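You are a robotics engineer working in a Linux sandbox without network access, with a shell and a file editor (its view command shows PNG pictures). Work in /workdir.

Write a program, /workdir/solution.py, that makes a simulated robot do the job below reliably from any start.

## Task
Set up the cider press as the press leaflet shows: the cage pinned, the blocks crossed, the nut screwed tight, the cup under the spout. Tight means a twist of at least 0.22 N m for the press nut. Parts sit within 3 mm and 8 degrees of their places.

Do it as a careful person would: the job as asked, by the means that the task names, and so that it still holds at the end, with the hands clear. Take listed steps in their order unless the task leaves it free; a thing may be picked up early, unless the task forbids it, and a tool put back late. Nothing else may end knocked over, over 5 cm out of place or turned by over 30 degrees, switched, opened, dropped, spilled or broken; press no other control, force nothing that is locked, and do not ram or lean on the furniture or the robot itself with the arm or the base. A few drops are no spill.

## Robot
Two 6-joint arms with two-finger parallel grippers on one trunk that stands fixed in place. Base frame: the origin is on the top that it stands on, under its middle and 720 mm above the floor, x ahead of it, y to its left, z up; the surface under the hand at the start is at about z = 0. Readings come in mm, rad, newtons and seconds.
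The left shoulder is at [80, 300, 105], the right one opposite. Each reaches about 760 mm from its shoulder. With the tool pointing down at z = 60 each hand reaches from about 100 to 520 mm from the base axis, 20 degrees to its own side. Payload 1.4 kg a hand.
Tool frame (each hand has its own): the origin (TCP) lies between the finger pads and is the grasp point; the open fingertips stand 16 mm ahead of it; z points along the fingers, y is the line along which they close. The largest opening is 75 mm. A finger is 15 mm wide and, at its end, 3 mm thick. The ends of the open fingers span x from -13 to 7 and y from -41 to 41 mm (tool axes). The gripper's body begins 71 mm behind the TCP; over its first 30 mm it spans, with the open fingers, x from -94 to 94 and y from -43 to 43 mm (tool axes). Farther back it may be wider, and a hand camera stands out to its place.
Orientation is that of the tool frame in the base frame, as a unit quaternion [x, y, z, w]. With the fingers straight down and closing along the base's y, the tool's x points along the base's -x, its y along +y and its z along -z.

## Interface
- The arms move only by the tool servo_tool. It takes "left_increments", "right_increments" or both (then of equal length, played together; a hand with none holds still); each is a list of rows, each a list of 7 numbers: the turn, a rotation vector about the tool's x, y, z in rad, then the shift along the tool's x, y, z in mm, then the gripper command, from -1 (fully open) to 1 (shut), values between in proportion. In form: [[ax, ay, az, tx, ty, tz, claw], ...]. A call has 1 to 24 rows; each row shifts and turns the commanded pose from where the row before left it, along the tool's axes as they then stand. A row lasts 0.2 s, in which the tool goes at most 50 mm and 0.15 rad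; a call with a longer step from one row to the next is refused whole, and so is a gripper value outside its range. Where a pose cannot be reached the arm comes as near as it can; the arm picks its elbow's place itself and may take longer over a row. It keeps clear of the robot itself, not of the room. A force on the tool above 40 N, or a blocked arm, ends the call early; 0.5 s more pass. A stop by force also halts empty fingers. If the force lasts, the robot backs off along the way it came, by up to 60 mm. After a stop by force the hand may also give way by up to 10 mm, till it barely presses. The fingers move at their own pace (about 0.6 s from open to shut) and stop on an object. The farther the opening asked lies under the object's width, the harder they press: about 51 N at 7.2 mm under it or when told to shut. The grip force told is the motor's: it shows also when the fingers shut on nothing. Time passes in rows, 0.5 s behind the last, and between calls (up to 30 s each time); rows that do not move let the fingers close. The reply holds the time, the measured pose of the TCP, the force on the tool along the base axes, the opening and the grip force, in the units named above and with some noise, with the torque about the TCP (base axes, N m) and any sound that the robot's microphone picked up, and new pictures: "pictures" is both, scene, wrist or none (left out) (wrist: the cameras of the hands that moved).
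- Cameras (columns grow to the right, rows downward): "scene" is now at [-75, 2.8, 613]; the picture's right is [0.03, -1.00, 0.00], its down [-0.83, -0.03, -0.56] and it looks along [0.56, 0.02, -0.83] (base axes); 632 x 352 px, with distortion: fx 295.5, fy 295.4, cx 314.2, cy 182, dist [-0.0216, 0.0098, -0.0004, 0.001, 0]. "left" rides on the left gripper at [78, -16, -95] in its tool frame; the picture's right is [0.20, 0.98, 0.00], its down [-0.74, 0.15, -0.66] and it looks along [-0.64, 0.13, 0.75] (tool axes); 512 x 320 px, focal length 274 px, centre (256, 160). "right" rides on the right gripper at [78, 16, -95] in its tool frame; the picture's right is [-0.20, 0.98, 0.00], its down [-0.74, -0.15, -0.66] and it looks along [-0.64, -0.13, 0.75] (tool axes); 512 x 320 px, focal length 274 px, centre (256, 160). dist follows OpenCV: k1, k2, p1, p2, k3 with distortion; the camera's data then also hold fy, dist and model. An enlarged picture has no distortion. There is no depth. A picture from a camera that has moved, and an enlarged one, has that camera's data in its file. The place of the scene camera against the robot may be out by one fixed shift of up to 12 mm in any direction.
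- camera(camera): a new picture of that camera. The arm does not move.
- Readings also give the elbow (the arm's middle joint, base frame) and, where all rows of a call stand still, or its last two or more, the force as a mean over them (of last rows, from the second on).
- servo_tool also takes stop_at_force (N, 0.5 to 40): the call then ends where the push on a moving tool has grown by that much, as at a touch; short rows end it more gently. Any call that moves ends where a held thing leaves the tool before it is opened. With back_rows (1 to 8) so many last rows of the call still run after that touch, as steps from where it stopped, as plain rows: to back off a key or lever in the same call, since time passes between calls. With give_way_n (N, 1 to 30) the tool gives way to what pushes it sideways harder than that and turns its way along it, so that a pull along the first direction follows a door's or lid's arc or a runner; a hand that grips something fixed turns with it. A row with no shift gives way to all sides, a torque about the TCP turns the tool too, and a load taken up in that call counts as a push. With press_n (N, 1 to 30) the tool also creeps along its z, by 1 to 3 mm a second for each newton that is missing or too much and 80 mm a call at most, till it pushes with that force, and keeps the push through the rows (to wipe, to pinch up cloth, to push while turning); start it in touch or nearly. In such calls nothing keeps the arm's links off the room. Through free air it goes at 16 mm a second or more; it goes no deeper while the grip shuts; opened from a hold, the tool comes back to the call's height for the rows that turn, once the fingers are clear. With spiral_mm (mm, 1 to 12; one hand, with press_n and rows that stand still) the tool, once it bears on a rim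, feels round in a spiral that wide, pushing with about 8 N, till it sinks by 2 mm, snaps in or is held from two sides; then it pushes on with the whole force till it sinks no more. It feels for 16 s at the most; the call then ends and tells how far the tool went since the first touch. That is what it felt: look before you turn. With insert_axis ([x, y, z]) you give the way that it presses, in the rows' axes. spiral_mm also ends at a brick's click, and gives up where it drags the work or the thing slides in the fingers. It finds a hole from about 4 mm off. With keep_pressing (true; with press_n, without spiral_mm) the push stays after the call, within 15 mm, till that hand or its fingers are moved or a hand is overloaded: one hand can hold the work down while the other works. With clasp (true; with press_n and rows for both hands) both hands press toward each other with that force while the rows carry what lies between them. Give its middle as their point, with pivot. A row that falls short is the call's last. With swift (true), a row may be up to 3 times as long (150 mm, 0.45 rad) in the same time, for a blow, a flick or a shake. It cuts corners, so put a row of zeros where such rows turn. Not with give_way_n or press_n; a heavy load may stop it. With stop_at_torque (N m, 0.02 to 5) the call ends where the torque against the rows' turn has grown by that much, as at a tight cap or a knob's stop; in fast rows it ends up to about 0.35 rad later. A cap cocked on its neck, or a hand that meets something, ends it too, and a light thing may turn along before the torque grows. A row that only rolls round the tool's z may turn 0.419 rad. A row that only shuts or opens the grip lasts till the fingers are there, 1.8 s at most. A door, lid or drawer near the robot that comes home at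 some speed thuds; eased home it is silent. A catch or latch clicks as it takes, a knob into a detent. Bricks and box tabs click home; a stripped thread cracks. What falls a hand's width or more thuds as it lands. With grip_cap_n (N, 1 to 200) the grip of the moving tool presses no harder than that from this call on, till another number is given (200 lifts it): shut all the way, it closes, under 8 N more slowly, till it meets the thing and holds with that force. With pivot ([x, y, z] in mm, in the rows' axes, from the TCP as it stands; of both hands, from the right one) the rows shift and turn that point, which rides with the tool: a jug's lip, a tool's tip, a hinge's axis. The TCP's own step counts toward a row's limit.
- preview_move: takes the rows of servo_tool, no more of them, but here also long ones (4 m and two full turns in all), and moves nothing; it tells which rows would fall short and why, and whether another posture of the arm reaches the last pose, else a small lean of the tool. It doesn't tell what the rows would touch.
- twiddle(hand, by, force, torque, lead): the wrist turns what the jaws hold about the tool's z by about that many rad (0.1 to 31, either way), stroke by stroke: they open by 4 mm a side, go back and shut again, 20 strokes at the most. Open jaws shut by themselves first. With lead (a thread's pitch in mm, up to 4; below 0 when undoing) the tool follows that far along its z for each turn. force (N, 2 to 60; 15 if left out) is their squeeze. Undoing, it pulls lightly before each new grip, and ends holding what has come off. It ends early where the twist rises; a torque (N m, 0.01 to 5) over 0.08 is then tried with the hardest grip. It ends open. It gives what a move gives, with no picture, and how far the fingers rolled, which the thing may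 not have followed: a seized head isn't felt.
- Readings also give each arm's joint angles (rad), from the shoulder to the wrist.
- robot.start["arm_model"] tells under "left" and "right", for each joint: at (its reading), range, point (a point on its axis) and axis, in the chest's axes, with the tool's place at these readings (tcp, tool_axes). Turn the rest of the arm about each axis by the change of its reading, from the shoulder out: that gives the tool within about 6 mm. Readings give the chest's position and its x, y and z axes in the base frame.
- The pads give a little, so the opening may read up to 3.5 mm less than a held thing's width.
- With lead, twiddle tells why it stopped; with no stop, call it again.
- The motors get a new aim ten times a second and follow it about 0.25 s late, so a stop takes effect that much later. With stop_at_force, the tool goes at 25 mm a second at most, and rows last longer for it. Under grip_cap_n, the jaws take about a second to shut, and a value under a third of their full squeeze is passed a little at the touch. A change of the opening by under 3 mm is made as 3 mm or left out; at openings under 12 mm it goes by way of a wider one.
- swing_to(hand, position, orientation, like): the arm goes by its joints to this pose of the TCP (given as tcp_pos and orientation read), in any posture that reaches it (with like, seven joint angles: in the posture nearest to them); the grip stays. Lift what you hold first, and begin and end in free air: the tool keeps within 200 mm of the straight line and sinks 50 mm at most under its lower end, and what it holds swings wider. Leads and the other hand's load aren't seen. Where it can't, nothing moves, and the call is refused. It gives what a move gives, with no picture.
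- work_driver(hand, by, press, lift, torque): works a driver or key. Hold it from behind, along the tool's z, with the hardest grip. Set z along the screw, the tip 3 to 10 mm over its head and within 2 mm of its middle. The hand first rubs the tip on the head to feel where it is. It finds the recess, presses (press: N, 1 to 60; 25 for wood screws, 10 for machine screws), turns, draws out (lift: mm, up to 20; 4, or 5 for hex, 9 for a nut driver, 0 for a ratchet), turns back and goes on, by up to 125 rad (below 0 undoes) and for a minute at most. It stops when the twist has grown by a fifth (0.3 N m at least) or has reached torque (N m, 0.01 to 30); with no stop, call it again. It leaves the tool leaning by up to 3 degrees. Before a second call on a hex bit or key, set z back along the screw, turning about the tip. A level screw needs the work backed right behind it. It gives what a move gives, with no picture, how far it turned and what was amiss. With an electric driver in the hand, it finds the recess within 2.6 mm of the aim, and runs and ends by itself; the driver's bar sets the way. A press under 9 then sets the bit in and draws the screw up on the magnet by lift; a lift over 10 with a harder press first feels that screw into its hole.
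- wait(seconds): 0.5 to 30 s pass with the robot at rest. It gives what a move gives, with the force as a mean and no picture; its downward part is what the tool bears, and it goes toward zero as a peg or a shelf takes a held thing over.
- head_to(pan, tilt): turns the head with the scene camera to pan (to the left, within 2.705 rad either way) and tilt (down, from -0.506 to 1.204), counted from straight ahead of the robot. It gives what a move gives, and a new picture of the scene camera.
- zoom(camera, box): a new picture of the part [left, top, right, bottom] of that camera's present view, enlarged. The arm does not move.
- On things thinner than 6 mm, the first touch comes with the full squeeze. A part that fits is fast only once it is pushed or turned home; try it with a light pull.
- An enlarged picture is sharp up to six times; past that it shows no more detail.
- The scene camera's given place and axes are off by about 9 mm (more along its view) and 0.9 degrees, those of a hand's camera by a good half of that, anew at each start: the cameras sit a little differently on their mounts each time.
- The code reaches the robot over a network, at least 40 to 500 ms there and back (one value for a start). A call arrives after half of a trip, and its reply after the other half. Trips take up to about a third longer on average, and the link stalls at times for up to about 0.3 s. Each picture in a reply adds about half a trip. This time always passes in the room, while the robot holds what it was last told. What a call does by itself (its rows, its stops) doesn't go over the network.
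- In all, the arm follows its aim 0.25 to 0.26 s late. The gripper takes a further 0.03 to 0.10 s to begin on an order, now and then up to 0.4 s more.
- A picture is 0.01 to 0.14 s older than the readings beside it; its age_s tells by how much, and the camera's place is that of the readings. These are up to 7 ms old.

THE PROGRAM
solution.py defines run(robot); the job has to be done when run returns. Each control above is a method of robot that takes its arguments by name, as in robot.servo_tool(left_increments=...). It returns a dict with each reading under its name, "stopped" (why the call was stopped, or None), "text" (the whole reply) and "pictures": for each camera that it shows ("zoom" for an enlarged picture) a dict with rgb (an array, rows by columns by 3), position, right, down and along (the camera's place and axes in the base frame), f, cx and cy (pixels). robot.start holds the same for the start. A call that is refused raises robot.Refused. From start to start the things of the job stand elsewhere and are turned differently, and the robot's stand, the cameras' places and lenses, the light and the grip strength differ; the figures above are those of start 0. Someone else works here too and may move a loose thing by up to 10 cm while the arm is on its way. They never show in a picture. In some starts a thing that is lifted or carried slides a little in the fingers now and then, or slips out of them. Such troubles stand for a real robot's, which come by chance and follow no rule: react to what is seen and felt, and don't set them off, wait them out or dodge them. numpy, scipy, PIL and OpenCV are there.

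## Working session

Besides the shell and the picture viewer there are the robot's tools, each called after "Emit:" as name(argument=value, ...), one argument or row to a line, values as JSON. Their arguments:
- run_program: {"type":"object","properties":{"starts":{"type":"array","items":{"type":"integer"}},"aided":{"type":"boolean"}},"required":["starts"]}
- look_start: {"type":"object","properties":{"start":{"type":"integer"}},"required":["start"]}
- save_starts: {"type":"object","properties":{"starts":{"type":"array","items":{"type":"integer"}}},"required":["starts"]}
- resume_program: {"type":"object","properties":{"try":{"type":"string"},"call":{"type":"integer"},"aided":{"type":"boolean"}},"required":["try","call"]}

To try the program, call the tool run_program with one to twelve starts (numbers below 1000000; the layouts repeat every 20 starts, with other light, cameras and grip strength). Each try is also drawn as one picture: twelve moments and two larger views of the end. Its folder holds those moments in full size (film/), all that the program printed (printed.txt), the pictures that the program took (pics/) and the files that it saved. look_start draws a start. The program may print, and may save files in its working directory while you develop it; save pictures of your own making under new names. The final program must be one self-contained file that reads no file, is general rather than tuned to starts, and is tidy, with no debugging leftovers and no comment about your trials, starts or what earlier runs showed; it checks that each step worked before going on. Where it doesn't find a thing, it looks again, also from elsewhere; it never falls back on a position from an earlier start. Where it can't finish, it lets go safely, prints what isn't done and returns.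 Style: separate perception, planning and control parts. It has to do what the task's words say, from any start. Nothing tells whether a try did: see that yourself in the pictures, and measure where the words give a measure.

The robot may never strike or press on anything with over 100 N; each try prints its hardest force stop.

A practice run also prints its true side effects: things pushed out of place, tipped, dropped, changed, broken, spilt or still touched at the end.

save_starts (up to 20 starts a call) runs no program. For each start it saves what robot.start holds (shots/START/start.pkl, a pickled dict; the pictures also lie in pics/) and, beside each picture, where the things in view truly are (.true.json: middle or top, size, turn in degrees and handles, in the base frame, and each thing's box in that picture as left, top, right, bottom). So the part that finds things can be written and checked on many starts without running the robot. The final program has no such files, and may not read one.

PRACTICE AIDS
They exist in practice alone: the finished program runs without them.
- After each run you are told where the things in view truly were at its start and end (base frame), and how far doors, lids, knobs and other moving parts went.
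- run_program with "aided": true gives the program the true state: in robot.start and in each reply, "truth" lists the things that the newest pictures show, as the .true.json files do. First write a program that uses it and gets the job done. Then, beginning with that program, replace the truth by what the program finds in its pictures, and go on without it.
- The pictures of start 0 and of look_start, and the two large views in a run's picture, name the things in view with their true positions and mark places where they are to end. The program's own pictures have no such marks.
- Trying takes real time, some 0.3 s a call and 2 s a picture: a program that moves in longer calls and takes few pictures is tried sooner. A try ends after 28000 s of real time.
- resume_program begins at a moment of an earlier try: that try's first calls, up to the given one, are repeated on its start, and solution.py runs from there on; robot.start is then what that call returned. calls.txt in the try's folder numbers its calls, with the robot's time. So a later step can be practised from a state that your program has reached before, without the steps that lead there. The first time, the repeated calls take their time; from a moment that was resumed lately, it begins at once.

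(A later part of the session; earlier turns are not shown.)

```bash
cd /workdir; cat src/b_shapes.py
```

```text
# ======================================================================================
# Shapes: the edges that a camera sees of a thing, and the convex solids that it fills
# ======================================================================================

PLAIN, DARK, RED = 0, 1, 2  # how a face differs from what lies behind its outline


def spread_over(lengths, spacing):
    """Evenly spaced marks on a chain of edges: the edge of each and its share of that edge."""
    ends = np.cumsum(lengths)
    marks = np.arange(spacing / 2, lengths.sum() - 1e-6, spacing)
    k = np.searchsorted(ends, marks)
    return k, 1 - (ends[k] - marks) / lengths[k]


def levers(points):
    """How far the points reach from each axis."""
    return np.sqrt(((points ** 2).sum(1)[:, None] - points ** 2).max(0))


class Solids:
    """Convex solids as arrays of corners and of face planes; each has a ball round it and a wanted slack."""

    def __init__(self, corners, planes, centres, radii, slack):
        self.corners, self.planes, self.centres, self.radii, self.slack = corners, planes, centres, radii, slack

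    @staticmethod
    def padded(arrays, axis):
        size = max(a.shape[axis] for a in arrays)
        return [np.take(a, np.arange(size) % a.shape[axis], axis) for a in arrays]

    @staticmethod
    def around(clouds, slack):
        planes = [np.unique(ConvexHull(c).equations.round(4), axis=0) for c in clouds]
        centres = np.array([(c.min(0) + c.max(0)) / 2 for c in clouds])
        radii = np.array([np.linalg.norm(c - m, axis=1).max() for c, m in zip(clouds, centres)])
        return Solids(np.array(Solids.padded(clouds, 0)), np.array(Solids.padded(planes, 0)), centres, radii,
                      np.array(slack, float))

    @staticmethod
    def joined(parts):
        return Solids(np.vstack(Solids.padded([p.corners for p in parts], 1)),
                      np.vstack(Solids.padded([p.planes for p in parts], 1)), np.vstack([p.centres for p in parts]),
                      np.hstack([p.radii for p in parts]), np.hstack([p.slack for p in parts]))

    def at(self, T):
        return Solids(apply(T, self.corners), self.planes @ inv(T), apply(T, self.centres), self.radii, self.slack)

    def gap_to(self, other, most=30.0):
        """A lower bound of the free distance between the two sets, less their slack; `most` at the most."""
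        slack = self.slack[:, None] + other.slack
        apart = np.linalg.norm(self.centres[:, None] - other.centres, axis=-1) - self.radii[:, None] - other.radii
        i, k = np.nonzero(apart - slack < most)
        mine, theirs = self.planes[i], other.planes[k]
        gaps = ((theirs[..., :3] @ self.corners[i].transpose(0, 2, 1)).min(2) + theirs[..., 3]).max(1) - slack[i, k]
        near = gaps < most
        back = (mine[near, :, :3] @ other.corners[k[near]].transpose(0, 2, 1)).min(2) + mine[near, :, 3]
        return np.maximum(gaps[near], back.max(1) - slack[i, k][near]).min(initial=most)

    def hide(self, points, eye_at, margin=0.0):
        """Which points these solids, grown by the margin, hide from the eye."""
        rays = points - eye_at
        along = rays @ (self.centres - eye_at).T
        length = (rays ** 2).sum(1)[:, None]
        share = np.clip(along / length, 0, 1)
        miss = ((self.centres - eye_at) ** 2).sum(1) - 2 * share * along + share ** 2 * length
        ray, solid = np.nonzero(miss < (self.radii + max(margin, 0)) ** 2)
        height = (self.planes[..., :3] @ eye_at + self.planes[..., 3] - margin)[solid]
        rate = (self.planes[solid, :, :3] @ rays[ray, :, None])[..., 0]
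        cut = -height / np.where(abs(rate) < 1e-9, 1e-9, rate)
        enter, leave = np.where(rate < 0, cut, 0).max(1), np.where(rate >= 0, cut, 1).min(1)
        result = np.zeros(len(points), bool)
        result[ray[np.maximum(enter, 0) < np.minimum(leave, 1)]] = True
        return result

    def top_under(self, points):
        """The height of the highest solid under or over each point, and 0 where there is none."""
        side = self.planes[..., :2] @ points[:, :2].T + self.planes[..., 3:]
        rise = self.planes[..., 2:3]
        cut = -side / np.where(abs(rise) < 1e-6, 1e-6, rise)
        top, foot = np.where(rise > -1e-6, cut, np.inf).min(1), np.where(rise > -1e-6, -np.inf, cut).max(1)
        return np.where(top > foot, top, 0).max(0)


class Shape:
    def __init__(self):
        self.rows, self.clouds, self.slack = [], [], []

    def edge(self, a, b, n1, n2, weight=1.0, look=PLAIN, smooth=False):
        """An edge between faces with these normals. A smooth one shows only as an outline."""
        self.rows.append([*a, *b, *unit(n1), *unit(n2), weight, look, smooth])

    def solid(self, corners, slack=0.0):
        self.clouds.append(np.array(corners, float))
        self.slack.append(slack)

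    def brick(self, xs, ys, zs, slack=0.0):
        self.solid(list(itertools.product(xs, ys, zs)), slack)

    def cylinder(self, r, z0, z1, at=(0, 0), r1=None, slack=0.0):
        sides = 16 if r > 40 else 10
        self.solid([[at[0] + radius * math.cos(a), at[1] + radius * math.sin(a), z]
                    for a in np.arange(sides) * 2 * np.pi / sides for radius, z in ((r, z0), (r1 or r, z1))], slack)

    def prism(self, outline, z0, z1, at=np.eye(4), weights=(0.3, 1, 1), look=PLAIN, bevel=0.0, solid=True, skip=()):
        """An anticlockwise outline drawn up from z0 to z1; weights are for foot, upright and top edges."""
        P = np.array([[x, y, 0.0] for x, y in outline])
        sides = unit(np.cross(np.roll(P, -1, 0) - P, UP))

        def add(a, b, n1, n2, weight, smooth=False):
            inward = -bevel * (n1 + n2) * (not smooth)
            if weight:
                self.edge(*apply(at, [a + inward, b + inward]), at[:3, :3] @ n1, at[:3, :3] @ n2, weight, look, smooth)

        for i in set(range(len(P))) - set(skip):
            a, b = P[i], P[(i + 1) % len(P)]
            add(a + z0 * UP, b + z0 * UP, sides[i], -UP, weights[0])
            add(a + z0 * UP, a + z1 * UP, sides[i - 1], sides[i], weights[1], sides[i - 1] @ sides[i] > 0.9)
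            add(a + z1 * UP, b + z1 * UP, sides[i], UP, weights[2])
        if solid:
            self.solid(apply(at, np.vstack([P + z0 * UP, P + z1 * UP])))

    def box(self, x0, x1, y0, y1, z0, z1, **style):
        self.prism([(x0, y0), (x1, y0), (x1, y1), (x0, y1)], z0, z1, **style)

    def lathe(self, profile, at=(0, 0), look=PLAIN, arc=(0, 2 * np.pi), steps=32, outline=1.0):
        """The edges of a turned body. The profile (radius, z, weight of that rim) runs out, up and in again."""
        P = np.array(profile, float)
        angles = np.linspace(*arc, steps + 1)
        along = np.diff(P[:, :2], axis=0)
        normals = unit(np.stack([along[:, 1], -along[:, 0]], 1))
        half = (angles[1] - angles[0]) / 2

        def turned(r, z, a):
            return np.array([r * math.cos(a), r * math.sin(a), z])

        centre = np.array([*at, 0.0])
        for a, b in zip(angles, angles[1:]):
            for i, (r, z, weight) in enumerate(P):
                if 0 < i < len(P) - 1 and weight:
                    mean = r * (1 + half ** 2 / 3)
                    self.edge(centre + turned(mean, z, a), centre + turned(mean, z, b),
                              turned(*normals[i - 1], a + half), turned(*normals[i], a + half), weight, look)
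                if i < len(P) - 1 and outline and normals[i, 0] > 0.6 and abs(along[i, 1]) > 3.5:
                    self.edge(centre + turned(r, z, a), centre + turned(*P[i + 1, :2], a),
                              turned(*normals[i], a - half), turned(*normals[i], a + half), outline, look, True)

    def finish(self):
        self.rows = rows = np.array(self.rows, float).reshape(-1, 15)
        self.a, self.b, self.n1, self.n2 = (rows[:, i:i + 3] for i in (0, 3, 6, 9))
        self.weight, self.look, self.smooth = rows[:, 12], rows[:, 13].astype(int), rows[:, 14] > 0
        self.solids = Solids.around(self.clouds, self.slack)
        every = np.vstack(self.clouds)
        self.hull = every[ConvexHull(every).vertices]
        self.centre = (every.min(0) + every.max(0)) / 2
        self.radius = np.linalg.norm(every - self.centre, axis=1).max()
        self.levers = levers(every - self.centre)
        k, share = spread_over(np.linalg.norm(self.b - self.a, axis=1), 4.0)
        self.skin = np.vstack([self.hull, self.a[k] + share[:, None] * (self.b - self.a)[k]])
        return self


class Group:
    """Several shapes, each at its pose, taken as one."""

    def __init__(self, members):
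        self.a, self.b = (np.vstack([apply(T, getattr(s, end)) for s, T in members]) for end in "ab")
        self.n1, self.n2 = (np.vstack([getattr(s, n) @ T[:3, :3].T for s, T in members]) for n in ("n1", "n2"))
        self.weight, self.look, self.smooth = (np.hstack([getattr(s, name) for s, _ in members])
                                               for name in ("weight", "look", "smooth"))
        self.solids = Solids.joined([s.solids.at(T) for s, T in members])
        self.centre = self.a.mean(0)
        self.radius = np.linalg.norm(self.a - self.centre, axis=1).max()
        self.levers = levers(self.a - self.centre)


FLOOR, POMACE, SPINDLE_TOP = 50.5, 108.2, 209.0
EYE_X, LOW_EYE, HIGH_EYE, PIN_SHAFT, KNOB_Y = 86.8, (40.7, 55.3), (57.2, 72.3), 39.1, 34.0
BOARD_TOP, TIP = 10.0, 16.0
PAD = np.array([1.0, 0.0, 12.0])  # the middle of the pads' grip, in tool axes


def spout_shape(s):
    for y in (9.1, -12):
        s.box(-125, -101, y, y + 2.9, 45.2, 58.5, look=RED, weights=(1, 1, 1), skip=(1,))
    s.box(-125, -101, -9.1, 9.1, 45.2, FLOOR, look=RED, weights=(1, 0, 1), skip=(0, 1, 2))
    return s.finish()


def press_shape():
    """The spindle is the z axis and the spout points along -x."""
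    s = Shape()
    s.lathe([(0, 45, 0), (99.9, 45, 0.7), (101, 60.35, 0.7), (99.35, 63.1, 0.6), (95.9, 60.8, 0.5), (95.2, FLOOR, 0),
             (0, FLOOR, 0)], look=RED, arc=(-3.017, 3.017), steps=40)
    s.cylinder(98, 0, 50, r1=99)
    for a in np.radians(np.arange(-150, 151, 30)):
        s.solid([[r * math.cos(a + b), r * math.sin(a + b), z]
                 for b in (-0.25, 0.25) for r in (99.5, 101) for z in (50, 60.5)], slack=2)
    s.lathe([(90, FLOOR, 0), (63.2, FLOOR, 0.7), (63.2, 104, 1), (59.1, POMACE, 0.5), (0, POMACE, 0)], steps=40)
    s.cylinder(63.2, FLOOR, 104)
    s.cylinder(63.2, 104, POMACE, r1=59.1)
    s.lathe([(0, POMACE, 0), (5.6, POMACE, 0), (5.6, 203, 0), (3.85, SPINDLE_TOP, 1), (0, SPINDLE_TOP, 0)], steps=24)
    s.cylinder(5.6, POMACE, 203, slack=1)
    s.cylinder(5.6, 203, SPINDLE_TOP, r1=3.85, slack=2)
    return spout_shape(s)


def eyes_shape(s, eye_foot, eye_top):
    for side in (1, -1):
        s.lathe([(0, eye_foot, 0), (8.14, eye_foot, 1), (8.14, eye_top, 1), (5.05, eye_top, 0.5), (4, eye_top - 1.5, 0)],
                at=(side * EYE_X, 0), look=DARK, steps=20)
        s.cylinder(8.14, eye_foot, eye_top, (side * EYE_X, 0))
        s.solid([[side * x, y, z] for x, y in ((77, 4), (74, 21), (92, 7), (85, 3)) for z in (eye_foot, eye_top)])
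    return s.finish()


def half_shape(eye_foot, eye_top):
    """The cage's axis is the z axis, the staves stand at y > 0 and the eyes lie on the x axis."""
    s = Shape()
    for a in np.radians(np.arange(10, 180, 20)):
        s.box(65.25, 75.27, -9.84, 9.84, 0, 85, at=pose(R=rz(a)), weights=(0.3, 0.6, 1), bevel=0.3)
    angles = np.linspace(0.02, np.pi - 0.02, 19)
    rim = np.column_stack([np.cos(angles), np.sin(angles), 0 * angles])
    for foot, top in ((10, 23.5), (50, 63.6)):
        for a, b in zip(rim, rim[1:]):
            s.edge(76.7 * a + foot * UP, 76.7 * b + foot * UP, a + b, -UP, 1, DARK, True)
            s.edge(75.2 * a + top * UP, 75.2 * b + top * UP, a + b, 0.02 * UP - a - b, 1, DARK, True)
        for a in np.radians(np.arange(20, 170, 20)):
            s.solid([[r * math.cos(a + b), r * math.sin(a + b), z]
                     for b in (-0.175, 0.175) for r in (75.5, 77.2) for z in (foot, top)])
    return eyes_shape(s, eye_foot, eye_top)


def pin_shape():
    s = Shape()
    s.lathe([(0, 53.3, 0), (8.5, 53.3, 1), (8.5, 68.45, 1), (7, 70, 1), (0, 70, 0)], steps=20)
    s.lathe([(0, PIN_SHAFT, 0), (6.65, PIN_SHAFT, 1), (6.65, 53.3, 0), (0, 53.3, 0)], steps=20)
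    s.lathe([(0, 0, 0), (2, 0, 0.7), (3.16, 2.5, 0), (3.16, PIN_SHAFT, 0), (0, PIN_SHAFT, 0)], steps=20)
    s.cylinder(8.5, 53.3, 69.3)
    s.cylinder(6.65, PIN_SHAFT, 53.3)
    s.cylinder(3.16, 0, PIN_SHAFT, r1=3.2)
    return s.finish()


def lid_shape():
    """The straight side runs along the x axis; the knob stands at y > 0."""
    s = Shape()
    arc = [(62.46 * math.cos(a), 62.46 * math.sin(a)) for a in np.linspace(0.0152, np.pi - 0.0152, 21)]
    notch = [(-7.9, 0.95), (-7.9, 7.9), (7.9, 7.9), (7.9, 0.95)]
    s.prism(arc + notch, 0, 11.1, weights=(0.5, 1, 1), solid=False)
    for piece in (arc[:10] + notch[3:], arc[11:] + notch[:1], arc[9:12] + notch[1:3]):
        s.solid([[x, y, z] for x, y in piece for z in (0, 11.1)])
    s.lathe([(20, 11.1, 0), (7.45, 11.1, 0.7), (7.45, 28.6, 1), (6.34, 31, 0.6), (0, 31, 0)], at=(0, KNOB_Y), steps=20)
    s.cylinder(7.45, 11.1, 29.2, (0, KNOB_Y))
    return s.finish()


def block_shape():
    s = Shape()
    s.box(-44, 44, -11, 11, 0, 22, weights=(0.5, 1, 1), bevel=0.3)
    return s.finish()


def plate_shape():
    s = Shape()
    s.box(-45, 45, -24, 24, 0, 12, weights=(0.7, 1, 1), bevel=0.3, look=RED)
    s.lathe([(20, 12, 0), (7, 12, 1), (7, 0, 0)], steps=20)
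    return s.finish()


def washer_shape():
    s = Shape()
    s.lathe([(0, 0.4, 0), (17.44, 0.4, 0.6), (17.44, 9.7, 1), (7.3, 9.7, 1), (7.3, 0, 0)], steps=24)
    s.cylinder(17.6, 0, 10)
    return s.finish()


def nut_shape():
    """The wings lie along the x axis."""
    s = Shape()
    s.lathe([(0, 0.4, 0), (15.44, 0.4, 0.6), (15.44, 25.1, 1), (6, 25.1, 0.7), (6, 0, 0)], steps=24, look=DARK)
    s.cylinder(15.6, 0, 25.5)
    for a in (0, np.pi):
        s.box(15, 40, -4.8, 4.8, 11.25, 22.3, at=pose(R=rz(a)), weights=(1, 1, 1), look=DARK, bevel=0.3, skip=(3,))
    return s.finish()


def cup_shape():
    s = Shape()
    s.lathe([(0, 0.2, 0), (22.8, 0.2, 0.2), (26.1, 4.6, 0.4), (27.9, 38, 0.7), (25.1, 38, 1), (25, 3.3, 0.6), (0, 3.3, 0)],
            steps=24, outline=0.6)
    s.cylinder(24, 0, 3)
    for a in np.arange(10) * np.pi / 5:
        s.solid([[r * math.cos(a + b), r * math.sin(a + b), z] for b in (-0.315, 0.315)
                 for r, z in ((25.9, 3), (26.6, 3), (26, 38), (28.2, 38))], slack=0.5)
    return s.finish()


def cage_board_shape():
    s = Shape()
    s.box(-124.5, 124.5, -149.5, 149.5, 0, BOARD_TOP, weights=(0.5, 0, 1))
    for at in PIN_HOLDERS:
        s.lathe([(20, BOARD_TOP, 0), (10.9, BOARD_TOP, 0.5), (10.9, 43.1, 1), (5, 44, 0)], at=at, steps=16)
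        s.cylinder(10.9, BOARD_TOP, 43.5, at)
    return s.finish()


def block_board_shape():
    s = Shape()
    s.box(-139.5, 139.5, -134.5, 134.5, 0, BOARD_TOP, weights=(0.5, 0, 1))
    for y in (54.5, 114.5):
        s.box(83, 138.4, y - 3.8, y + 3.8, BOARD_TOP, 17, weights=(1, 2, 2))
    return s.finish()


def leaflet_shape():
    s = Shape()
    s.box(0, 1.5, -211, 211, 0, 302.5, at=pose([-96, 0, 3.6], ry(0.527)), weights=(1, 1, 1), solid=False)
    s.box(-94, 97.6, -211, 211, 0, 1.5, weights=(0, 0, 1))
    s.solid([[x, y, z] for x, z in ((-96, 3.6), (56, 265), (58, 263), (50, 3.6)) for y in (-211, 211)], slack=4)
    return s.finish()


def finger_shape(side):
    """In tool axes, with the gripper shut. The sections are z, front x, inner y, outer y and back x."""
    s = Shape()
    sections = [(TIP, 6.7, 0.27, 2.83, -4), (2.4, 7.1, 0.17, 5.04, -16.1), (-11.8, 7.25, 1.05, 7.53, -29.1),
                (-32, 7.5, 2.28, 15.8, -47.5), (-46, 7.4, 3.1, 21.8, -60.1)]
    rings = [np.array([[front, side * inner, z], [front, side * outer, z], [back, side * outer, z], [back, side * inner, z]])
             for z, front, inner, outer, back in sections]
    for n, (A, B) in enumerate(zip(rings, rings[1:])):
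        faces = [side * np.cross(B[k] - A[(k + 1) % 4], B[(k + 1) % 4] - A[k]) for k in range(4)]
        for k in range(4):
            s.edge(A[k], B[k], faces[k - 1], faces[k], 1, DARK, True)
            if n == 0:
                s.edge(A[k], A[(k + 1) % 4], faces[k], UP, 2, DARK, True)
        s.solid(np.vstack([A, B]), slack=(0, 0.5, 1.5, 2)[n])
    s.solid([[x, side * y, z] for x, z in ((7.5, -46), (7.5, -70), (-93, -70), (-93, -47), (-55, -38))
             for y in (3, 27)], slack=3)
    return s.finish()


def palm_solids(hand):
    """In tool axes: the finger rails, the motor, and the camera on its stalk."""
    s = Shape()
    s.brick((-94, 8), (-45, 45), (-62, -90), slack=3)
    s.cylinder(30, -145, -90, (-44, 0), slack=4)
    s.brick((-20, 85), sorted((6 * SIDE[hand], -22 * SIDE[hand])), (-113, -128), slack=5)
    s.brick((74, 108), sorted((SIDE[hand], -33 * SIDE[hand])), (-97, -130), slack=5)
    return s.finish().solids


def link_solids():
    """The solids that ride with each of the first five joints, in that joint's frame."""
    links = [Shape() for _ in range(5)]
    links[0].brick((-38, 55), (-42, 42), (-60, 36), slack=5)
    links[1].brick((-26, 26), (-30, 30), (30, 200), slack=8)
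    links[1].brick((-36, 36), (-46, 46), (185, 300), slack=8)
    links[2].brick((-88, 20), (-36, 36), (-30, 75), slack=8)
    links[2].brick((-84, -36), (-26, 26), (75, 210), slack=8)
    links[2].brick((-92, -28), (-38, 38), (200, 277), slack=8)
    links[3].brick((-85, 34), (-38, 38), (0, 104), slack=6)
    links[4].brick((-42, 42), (-33, 33), (-32, 30), slack=6)
    return [s.finish().solids for s in links]


def stand_solids():
    """The feet of both arms and the column of the head."""
    s = Shape()
    for y in (300, -300):
        s.brick((22, 98), (y - 101, y + 101), (0, 5), slack=2)
        s.brick((22, 98), (y - 40, y + 40), (0, 60), slack=4)
    s.cylinder(50, 0, 20, slack=5)
    s.solid([[x + dx, y, z] for x, z in ((0, 0), (-110, 480)) for dx in (-45, 35) for y in (-40, 40)], slack=10)
    return s.finish().solids


PIN_HOLDERS = ((-94.5, -109.5), (-39.5, -109.5))
FINGERS = {side: finger_shape(side) for side in (1, -1)}
PALMS = {hand: palm_solids(hand) for hand in SIDE}
LINKS = link_solids()
STAND = stand_solids()


def fingers_shape(gap):
    return Group([(FINGERS[side], pose([0, side * gap / 2, 0])) for side in (1, -1)])


@functools.lru_cache(64)
def gripper_solids(hand, gap):
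    return Solids.joined([fingers_shape(gap).solids, PALMS[hand]])


def arm_solids(hand, q):
    return Solids.joined([link.at(F) for link, F in zip(LINKS, link_frames(hand, q))])


class Kind:
    """A sort of thing.

    folds: how often it looks the same in a full turn (0: it is round); lean: how far it may tilt on a board's edge;
    mark: the edges that tell it from a look-alike; colour: a test on its brightness, redness and yellowness
    against its surroundings; cell and contrast: how coarsely it is searched for.
    """

    def __init__(self, name, shape, folds=1, count=1, lean=0.0, mark=None, colour=None, cell=3.0, contrast=0.05):
        self.name, self.shape, self.folds, self.count, self.lean = name, shape, folds, count, lean
        self.mark, self.colour, self.cell, self.contrast = mark, colour, cell, contrast


PRESS = Kind("press", press_shape(), mark=spout_shape(Shape()))
LEAFLET = Kind("leaflet", leaflet_shape(), colour=lambda b, r, y: b - r - y > 0.3, cell=6.0, contrast=0.25)
LOW_HALF = Kind("low-eyed half", half_shape(*LOW_EYE), lean=0.3, mark=eyes_shape(Shape(), *LOW_EYE))
HIGH_HALF = Kind("high-eyed half", half_shape(*HIGH_EYE), lean=0.3, mark=eyes_shape(Shape(), *HIGH_EYE))
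PIN = Kind("pin", pin_shape(), folds=0, count=2, colour=lambda b, r, y: math.hypot(r, y) > 0.15)
LID = Kind("lid", lid_shape(), count=2, lean=0.2)
BLOCK = Kind("block", block_shape(), folds=2, count=4, lean=0.26, colour=lambda b, r, y: abs(r) > 0.08)
PLATE = Kind("plate", plate_shape(), folds=2, lean=0.3, colour=lambda b, r, y: r > 0.3)
WASHER = Kind("washer", washer_shape(), folds=0, lean=0.65, colour=lambda b, r, y: math.hypot(r, y) > 0.15)
NUT = Kind("nut", nut_shape(), folds=2, lean=0.5, colour=lambda b, r, y: b < -0.25)
CUP = Kind("cup", cup_shape(), folds=0, lean=0.45)
CAGE_BOARD = Kind("cage board", cage_board_shape())
BLOCK_BOARD = Kind("block board", block_board_shape())
HALVES, BOARDS = (HIGH_HALF, LOW_HALF), (CAGE_BOARD, BLOCK_BOARD)
PARTS = HALVES + (PLATE, NUT, CUP, BLOCK, LID, WASHER, PIN)
KINDS = (PRESS, LEAFLET) + PARTS + BOARDS
```

```bash
cd /workdir; cat src/c_vision.py
```

```text
# ======================================================================================
# Perception: edges of shapes in pictures
# ======================================================================================

class Picture:
    """A picture without distortion, as smoothed channels of brightness, redness and yellowness."""

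    def __init__(self, data, camera):
        self.camera, self.rgb = camera, np.asarray(data["rgb"])
        self.f, self.middle = float(data["f"]), np.array([data["cx"], data["cy"]], float) - 0.5
        self.height, self.width = self.rgb.shape[:2]
        u, _, v = np.linalg.svd(np.array([data["right"], data["down"], data["along"]], float).T)
        self.told = pose(data["position"], u @ v)
        logs = np.log(cv2.GaussianBlur(self.rgb.astype(np.float32), (0, 0), 0.7) + 25)
        self.channels = cv2.transform(logs, np.array([[0.35, 0.45, 0.2], [1.5, -1.5, 0], [0, 1, -1]], np.float32))

    def project(self, eye, points):
        local = (np.asarray(points, float) - eye[:3, 3]) @ eye[:3, :3]
        depth = np.maximum(local[..., 2], 1.0)
        return local[..., :2] / depth[..., None] * self.f + self.middle, depth

    def rays(self, eye, pixels):
        flat = (np.asarray(pixels, float) - self.middle) / self.f
        return np.concatenate([flat, np.ones(flat.shape[:-1] + (1,))], -1) @ eye[:3, :3].T

    def holds(self, pixels, border=2):
        return ((pixels > border) & (pixels < [self.width - 1 - border, self.height - 1 - border])).all(-1)

    def steps_across(self, pixels, normals, looks, reach):
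        """Edge strength (0 to 1) at each whole pixel of offset along the normals, and the exact offsets."""
        across = np.arange(-reach - 3, reach + 4)
        tangents = normals[:, ::-1] * [1, -1]
        strip = 0
        for side in (-1.5, 0, 1.5):
            at = (pixels + side * tangents)[:, None] + across[None, :, None] * normals[:, None]
            strip = strip + cv2.remap(self.channels, at.astype(np.float32), None, cv2.INTER_LINEAR,
                                      borderMode=cv2.BORDER_REPLICATE) / 3
        step = strip[:, 2:] - strip[:, :-2]
        size = np.sqrt((step ** 2).sum(-1))
        wrong = ((looks == DARK)[:, None] & (step[..., 0] < 0)) | ((looks == RED)[:, None] & (step[..., 1] > 0))
        size = np.where(wrong, 0.2 * size, size)
        before, here, after = size[:, 1:-3], size[:, 2:-2], size[:, 3:-1]
        sharp = np.maximum(here - 0.25 * (size[:, :-4] + size[:, 4:]), 0) ** 2
        strength = np.where((here >= before) & (here > after), sharp / (sharp + 0.045 ** 2), 0) * (0.75 + 0.25 * here / (here + 0.3))
        return strength, across[3:-3] + 0.5 * (before - after) / np.minimum(before - 2 * here + after, -1e-6).clip(max=-1e-6)


def merged_picture(parts):
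    """One picture from enlarged parts of the same view; later parts cover earlier ones."""
    f = max(part["f"] for part in parts)
    base, grow = parts[0], f / parts[0]["f"]
    size = np.round(np.array(base["rgb"].shape[1::-1]) * grow).astype(int)
    middle = np.array([base["cx"], base["cy"]]) * grow
    rgb = np.zeros((size[1], size[0], 3), np.uint8)
    for part in parts:
        scale = f / part["f"]
        corner = middle - 0.5 - scale * (np.array([part["cx"], part["cy"]]) - 0.5)
        cv2.warpAffine(np.ascontiguousarray(part["rgb"]), np.column_stack([scale * np.eye(2), corner]), tuple(size),
                       rgb, cv2.INTER_CUBIC, cv2.BORDER_TRANSPARENT)
    return Picture({**base, "rgb": rgb, "f": f, "cx": middle[0], "cy": middle[1]}, "scene")


def shown_edges(shape, eye_at):
    """Which edges face an eye at this place in the shape's frame, and which are outlines."""
    toward = unit(eye_at - (shape.a + shape.b) / 2)
    facing1, facing2 = (toward * shape.n1).sum(1), (toward * shape.n2).sum(1)
    outline = (facing1 > 0) != (facing2 > 0)
    return np.nonzero(outline | (~shape.smooth & (np.minimum(facing1, facing2) > 0.08)))[0], outline


class Samples:
    """Points along the edges of a shape that a picture should show."""

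    def __init__(self, shape, T, picture, eye, blockers=(), most=260):
        eye_local = apply(inv(T), eye[:3, 3])
        shown, outline = shown_edges(shape, eye_local)
        (a, depth_a), (b, depth_b) = (picture.project(eye, apply(T, p[shown])) for p in (shape.a, shape.b))
        ahead = np.minimum(depth_a, depth_b) > 15
        outside = ((np.maximum(a, b) < 0) | (np.minimum(a, b) > [picture.width, picture.height])).any(1)
        lengths = np.linalg.norm(b - a, axis=1) * ahead
        whole, lengths = lengths.sum(), lengths * ~outside
        self.spacing = max(3.0, lengths.sum() / (1.6 * most))
        k, share = spread_over(lengths, self.spacing)
        index = shown[k]
        local = shape.a[index] + share[:, None] * (shape.b - shape.a)[index]
        points = apply(T, local)
        pixels, depth = picture.project(eye, points)
        outward = (shape.n1 + shape.n2)[index]
        keep = picture.holds(pixels)
        self.framed = keep.sum() * self.spacing / max(whole, 1.0)
        keep[keep] = ~shape.solids.hide(local[keep], eye_local, -0.6)
        self.in_view = keep.sum()
        for solids, margin in blockers:
            keep[keep] = ~solids.hide(points[keep], eye[:3, 3], margin)
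        normals = unit((b - a)[k][:, ::-1] * [1, -1])
        beyond = picture.project(eye, apply(T, local + 0.2 * outward))[0] - pixels
        normals *= np.where((beyond * normals).sum(1) < 0, -1, 1)[:, None]
        self.index, self.share, self.local, self.points = index[keep], share[keep], local[keep], points[keep]
        self.pixels, self.depth, self.normals = pixels[keep], depth[keep], normals[keep]
        self.outline = outline[self.index]
        self.look = np.where(self.outline, shape.look[self.index], PLAIN)
        self.weight = shape.weight[self.index] * np.where(self.outline, 1, 0.6)
        self.scale = picture.f / self.depth
        flat = (self.pixels - picture.middle) / picture.f
        pull = np.column_stack([self.normals, -(self.normals * flat).sum(1)]) * self.scale[:, None] @ eye[:3, :3].T
        self.jacobian = np.hstack([pull, np.cross(self.points, pull)])

    def __len__(self):
        return len(self.index)

    def tint(self, picture):
        """The usual step of each channel from outside the outline to inside it."""
        spots, across = self.pixels[self.outline], (self.scale[:, None] * self.normals)[self.outline]
        if not len(spots):
            return np.zeros(3)
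        inside, outside = (cv2.remap(picture.channels, at[None].astype(np.float32), None, cv2.INTER_LINEAR)[0]
                           for at in (spots - 3 * across, spots + 10 * across))
        return np.median(inside - outside, axis=0)


def edge_maps(channels, spread, floor=0.05):
    """Eight maps, one for each direction of the edge normal, of how near such an edge lies."""
    gx, gy = (cv2.Sobel(channels, cv2.CV_32F, *d, scale=0.25) for d in ((1, 0), (0, 1)))
    xx, yy, xy = (gx * gx).sum(-1), (gy * gy).sum(-1), (gx * gy).sum(-1)
    size, angle = np.sqrt(xx + yy), 0.5 * np.arctan2(2 * xy, xx - yy)
    sharp = np.maximum(size - cv2.GaussianBlur(size, (0, 0), 2.5), 0) ** 2
    strength = sharp / (sharp + (floor / 2) ** 2)
    sector = np.round(angle * 16 / np.pi).astype(np.int8) % 16
    kernel = cv2.getStructuringElement(cv2.MORPH_ELLIPSE, (2 * spread + 1,) * 2)
    maps = []
    for k in range(8):
        share = np.roll(np.array([1, 0.9, 0.35] + [0] * 11 + [0.35, 0.9], np.float32), 2 * k)
        near = cv2.GaussianBlur(cv2.dilate(strength * share[sector], kernel), (0, 0), 0.7 * spread)
        maps.append(near - 0.5 * cv2.blur(near, (10 * spread + 1,) * 2))
    return maps


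def sectors(normals):
    return np.round(np.arctan2(normals[:, 1], normals[:, 0]) * 8 / np.pi).astype(int) % 8


def peaks(score, count, apart):
    """The best few maxima of a map as (value, column, row)."""
    score, found = score.copy(), []
    for _ in range(count):
        _, value, _, (x, y) = cv2.minMaxLoc(score)
        found.append((value, x, y))
        cv2.circle(score, (x, y), apart, -9, -1)
    return found


def likely_shifts(picture, samples, shift_cov, slack):
    """Shifts in the picture that lay the samples on edges; `slack` is the misfit left after shifting."""
    shrink = float(np.clip(slack / 1.5, 1, 4))
    reach = int(min(3.2 * math.sqrt(np.linalg.eigvalsh(shift_cov)[1]), 260) / shrink) + 2
    spots = samples.pixels / shrink
    corner = np.floor(spots.min(0)) - reach
    size = (np.ceil(spots.max(0)) - corner).astype(int) + reach + 2
    source = picture.channels if shrink < 1.3 else cv2.GaussianBlur(picture.channels, (0, 0), 0.4 * shrink)
    patch = cv2.warpAffine(source, np.array([[shrink, 0, corner[0] * shrink], [0, shrink, corner[1] * shrink]]),
                           tuple(size), flags=cv2.WARP_INVERSE_MAP | cv2.INTER_LINEAR, borderMode=cv2.BORDER_REPLICATE)
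    maps, span = edge_maps(patch, 1 if slack < 1.5 else 2), 2 * reach + 1
    score = np.zeros((span, span), np.float32)
    for (x, y), k, weight in zip(np.round(spots - corner).astype(int) - reach, sectors(samples.normals), samples.weight):
        score += weight * maps[k][y:y + span, x:x + span]
    shifts = np.stack(np.meshgrid(*[np.arange(-reach, reach + 1) * shrink] * 2), -1)
    far = ((shifts @ np.linalg.inv(shift_cov)) * shifts).sum(-1)
    best = peaks((score / samples.weight.sum() - 0.004 * far).astype(np.float32), 3, 4)
    return [shifts[y, x] for value, x, y in best if value >= best[0][0] - 0.08]


class Fit:
    """Where a picture shows a shape. Twists are the shape's, against the eye, in the shape's own axes."""

    SCATTER = np.vstack([np.zeros(6), np.random.default_rng(0).normal(size=(39, 6))])

    def __init__(self, shape, T, picture, eye, cov, blockers=(), shifts=True):
        self.shape, self.prior, self.picture, self.eye, self.blockers = shape, T, picture, eye, blockers
        self.cov, self.stiffness = cov, np.linalg.inv(cov + 1e-10 * np.eye(6))
        self.pose, self.twist, self.match, self.seen, self.score = T, np.zeros(6), 0.0, 0.0, -1.0
        self.samples = samples = Samples(shape, T, picture, eye, blockers)
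        if len(samples) < 10:
            return
        starts = self.starts(samples) if shifts else [(np.zeros(6), cov)]
        tries = [self.refine(start, spread, 40) for start, spread in starts]
        tries = [t for t in tries if t]
        result = max(tries, key=lambda t: t["score"]) if tries else None
        for reach in (5, 3):
            result = result and self.refine(result["twist"], result["cov"] * 30, 8 if reach > 3 else 1, reach)
        if result:
            self.__dict__.update(result)

    def starts(self, samples):
        J = samples.jacobian @ adjoint(self.prior)
        if np.sqrt(((J @ self.cov) * J).sum(1)).mean() < 3.5:
            return [(np.zeros(6), self.cov)]
        middle, step = samples.local.mean(0), np.diag([0.1] * 3 + [0.001] * 3)
        here = self.picture.project(self.eye, apply(self.prior, middle))[0]
        A = np.array([(self.picture.project(self.eye, apply(moved(self.prior, d), middle))[0] - here) / d.sum()
                      for d in step]).T
        shift_cov = A @ self.cov @ A.T + 4 * np.eye(2)
        gain = self.cov @ A.T @ np.linalg.inv(shift_cov)
        left = self.cov - gain @ A @ self.cov
        slack = math.sqrt(max(((J @ left) * J).sum(1).mean() - 3.5, 0.5))
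        return [(gain @ shift, left) for shift in likely_shifts(self.picture, samples, shift_cov, slack)]

    def refine(self, start, spread, count, reach=None):
        """Draws `count` scattered guesses onto the nearest edges and keeps the best."""
        T = moved(self.prior, start)
        samples = Samples(self.shape, T, self.picture, self.eye, self.blockers)
        if len(samples) < 10:
            return None
        J = samples.jacobian @ adjoint(T)
        values, vectors = np.linalg.eigh(spread)
        guesses = self.SCATTER[:count] @ (vectors * np.sqrt(values.clip(0))).T
        sigma = np.sqrt(((J @ spread) * J).sum(1).mean())
        reach = reach or int(np.clip(3 * sigma + 2, 4, 36))
        strength, offset = self.picture.steps_across(samples.pixels, samples.normals, samples.look, reach)
        order = np.argsort(-strength, axis=1)[:, :2 + reach // 5]
        strength, offset = (np.take_along_axis(v, order, 1).astype(np.float32) for v in (strength, offset))
        noise = np.hypot(0.45, 0.22 * samples.scale)
        trust = samples.weight * np.minimum(samples.spacing / samples.scale / 6, 1) / noise ** 2
        outer = (J[:, :, None] * J[:, None]).reshape(-1, 36)
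        for widening in np.geomspace(max(reach / 6, 0.8), 0.3, 7 if count > 1 else 4):
            width = np.hypot(widening, 1.5 * noise).astype(np.float32)
            miss = (offset - (guesses @ J.T).astype(np.float32)[..., None]) / width[:, None]
            pull = strength ** 2 * np.exp(-0.5 * miss ** 2)
            total = pull.sum(-1)
            weight = trust * total / (total + 0.3)
            information = (weight @ outer).reshape(-1, 6, 6)
            drive = (weight * (pull * offset).sum(-1) / (total + 1e-9)) @ J
            guesses = np.linalg.solve(information + self.stiffness, (drive - self.stiffness @ start)[..., None])[..., 0]
        miss = (offset - (guesses @ J.T)[..., None]) / (2 * noise[:, None])
        hit = (strength * np.exp(-0.5 * miss ** 2)).max(-1)
        match = hit @ samples.weight / samples.weight.sum()
        far = (((start + guesses) @ self.stiffness) * (start + guesses)).sum(1)
        score = match - 0.003 * far
        k = score.argmax()
        found = moved(T, guesses[k])
        return {"pose": found, "twist": twist_between(self.prior, found), "match": match[k], "score": score[k],
                "far": far[k], "information": information[k], "drive": drive[k] + information[k] @ start,
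                "cov": np.linalg.inv(information[k] + self.stiffness), "samples": samples, "hit": hit[k],
                "seen": len(samples) / max(samples.in_view, 1)}


def mark_shows(kind, T, picture, eye, blockers):
    """How strongly the edges that tell a kind from its look-alikes show at this pose."""
    samples = Samples(kind.mark, T, picture, eye, [(kind.shape.solids.at(T), -0.8), *blockers], most=80)
    if len(samples) < 6:
        return 0.35
    strength = picture.steps_across(samples.pixels, samples.normals, samples.look, 1 + int(samples.scale.mean()))[0]
    return strength.max(1) @ samples.weight / samples.weight.sum()
```

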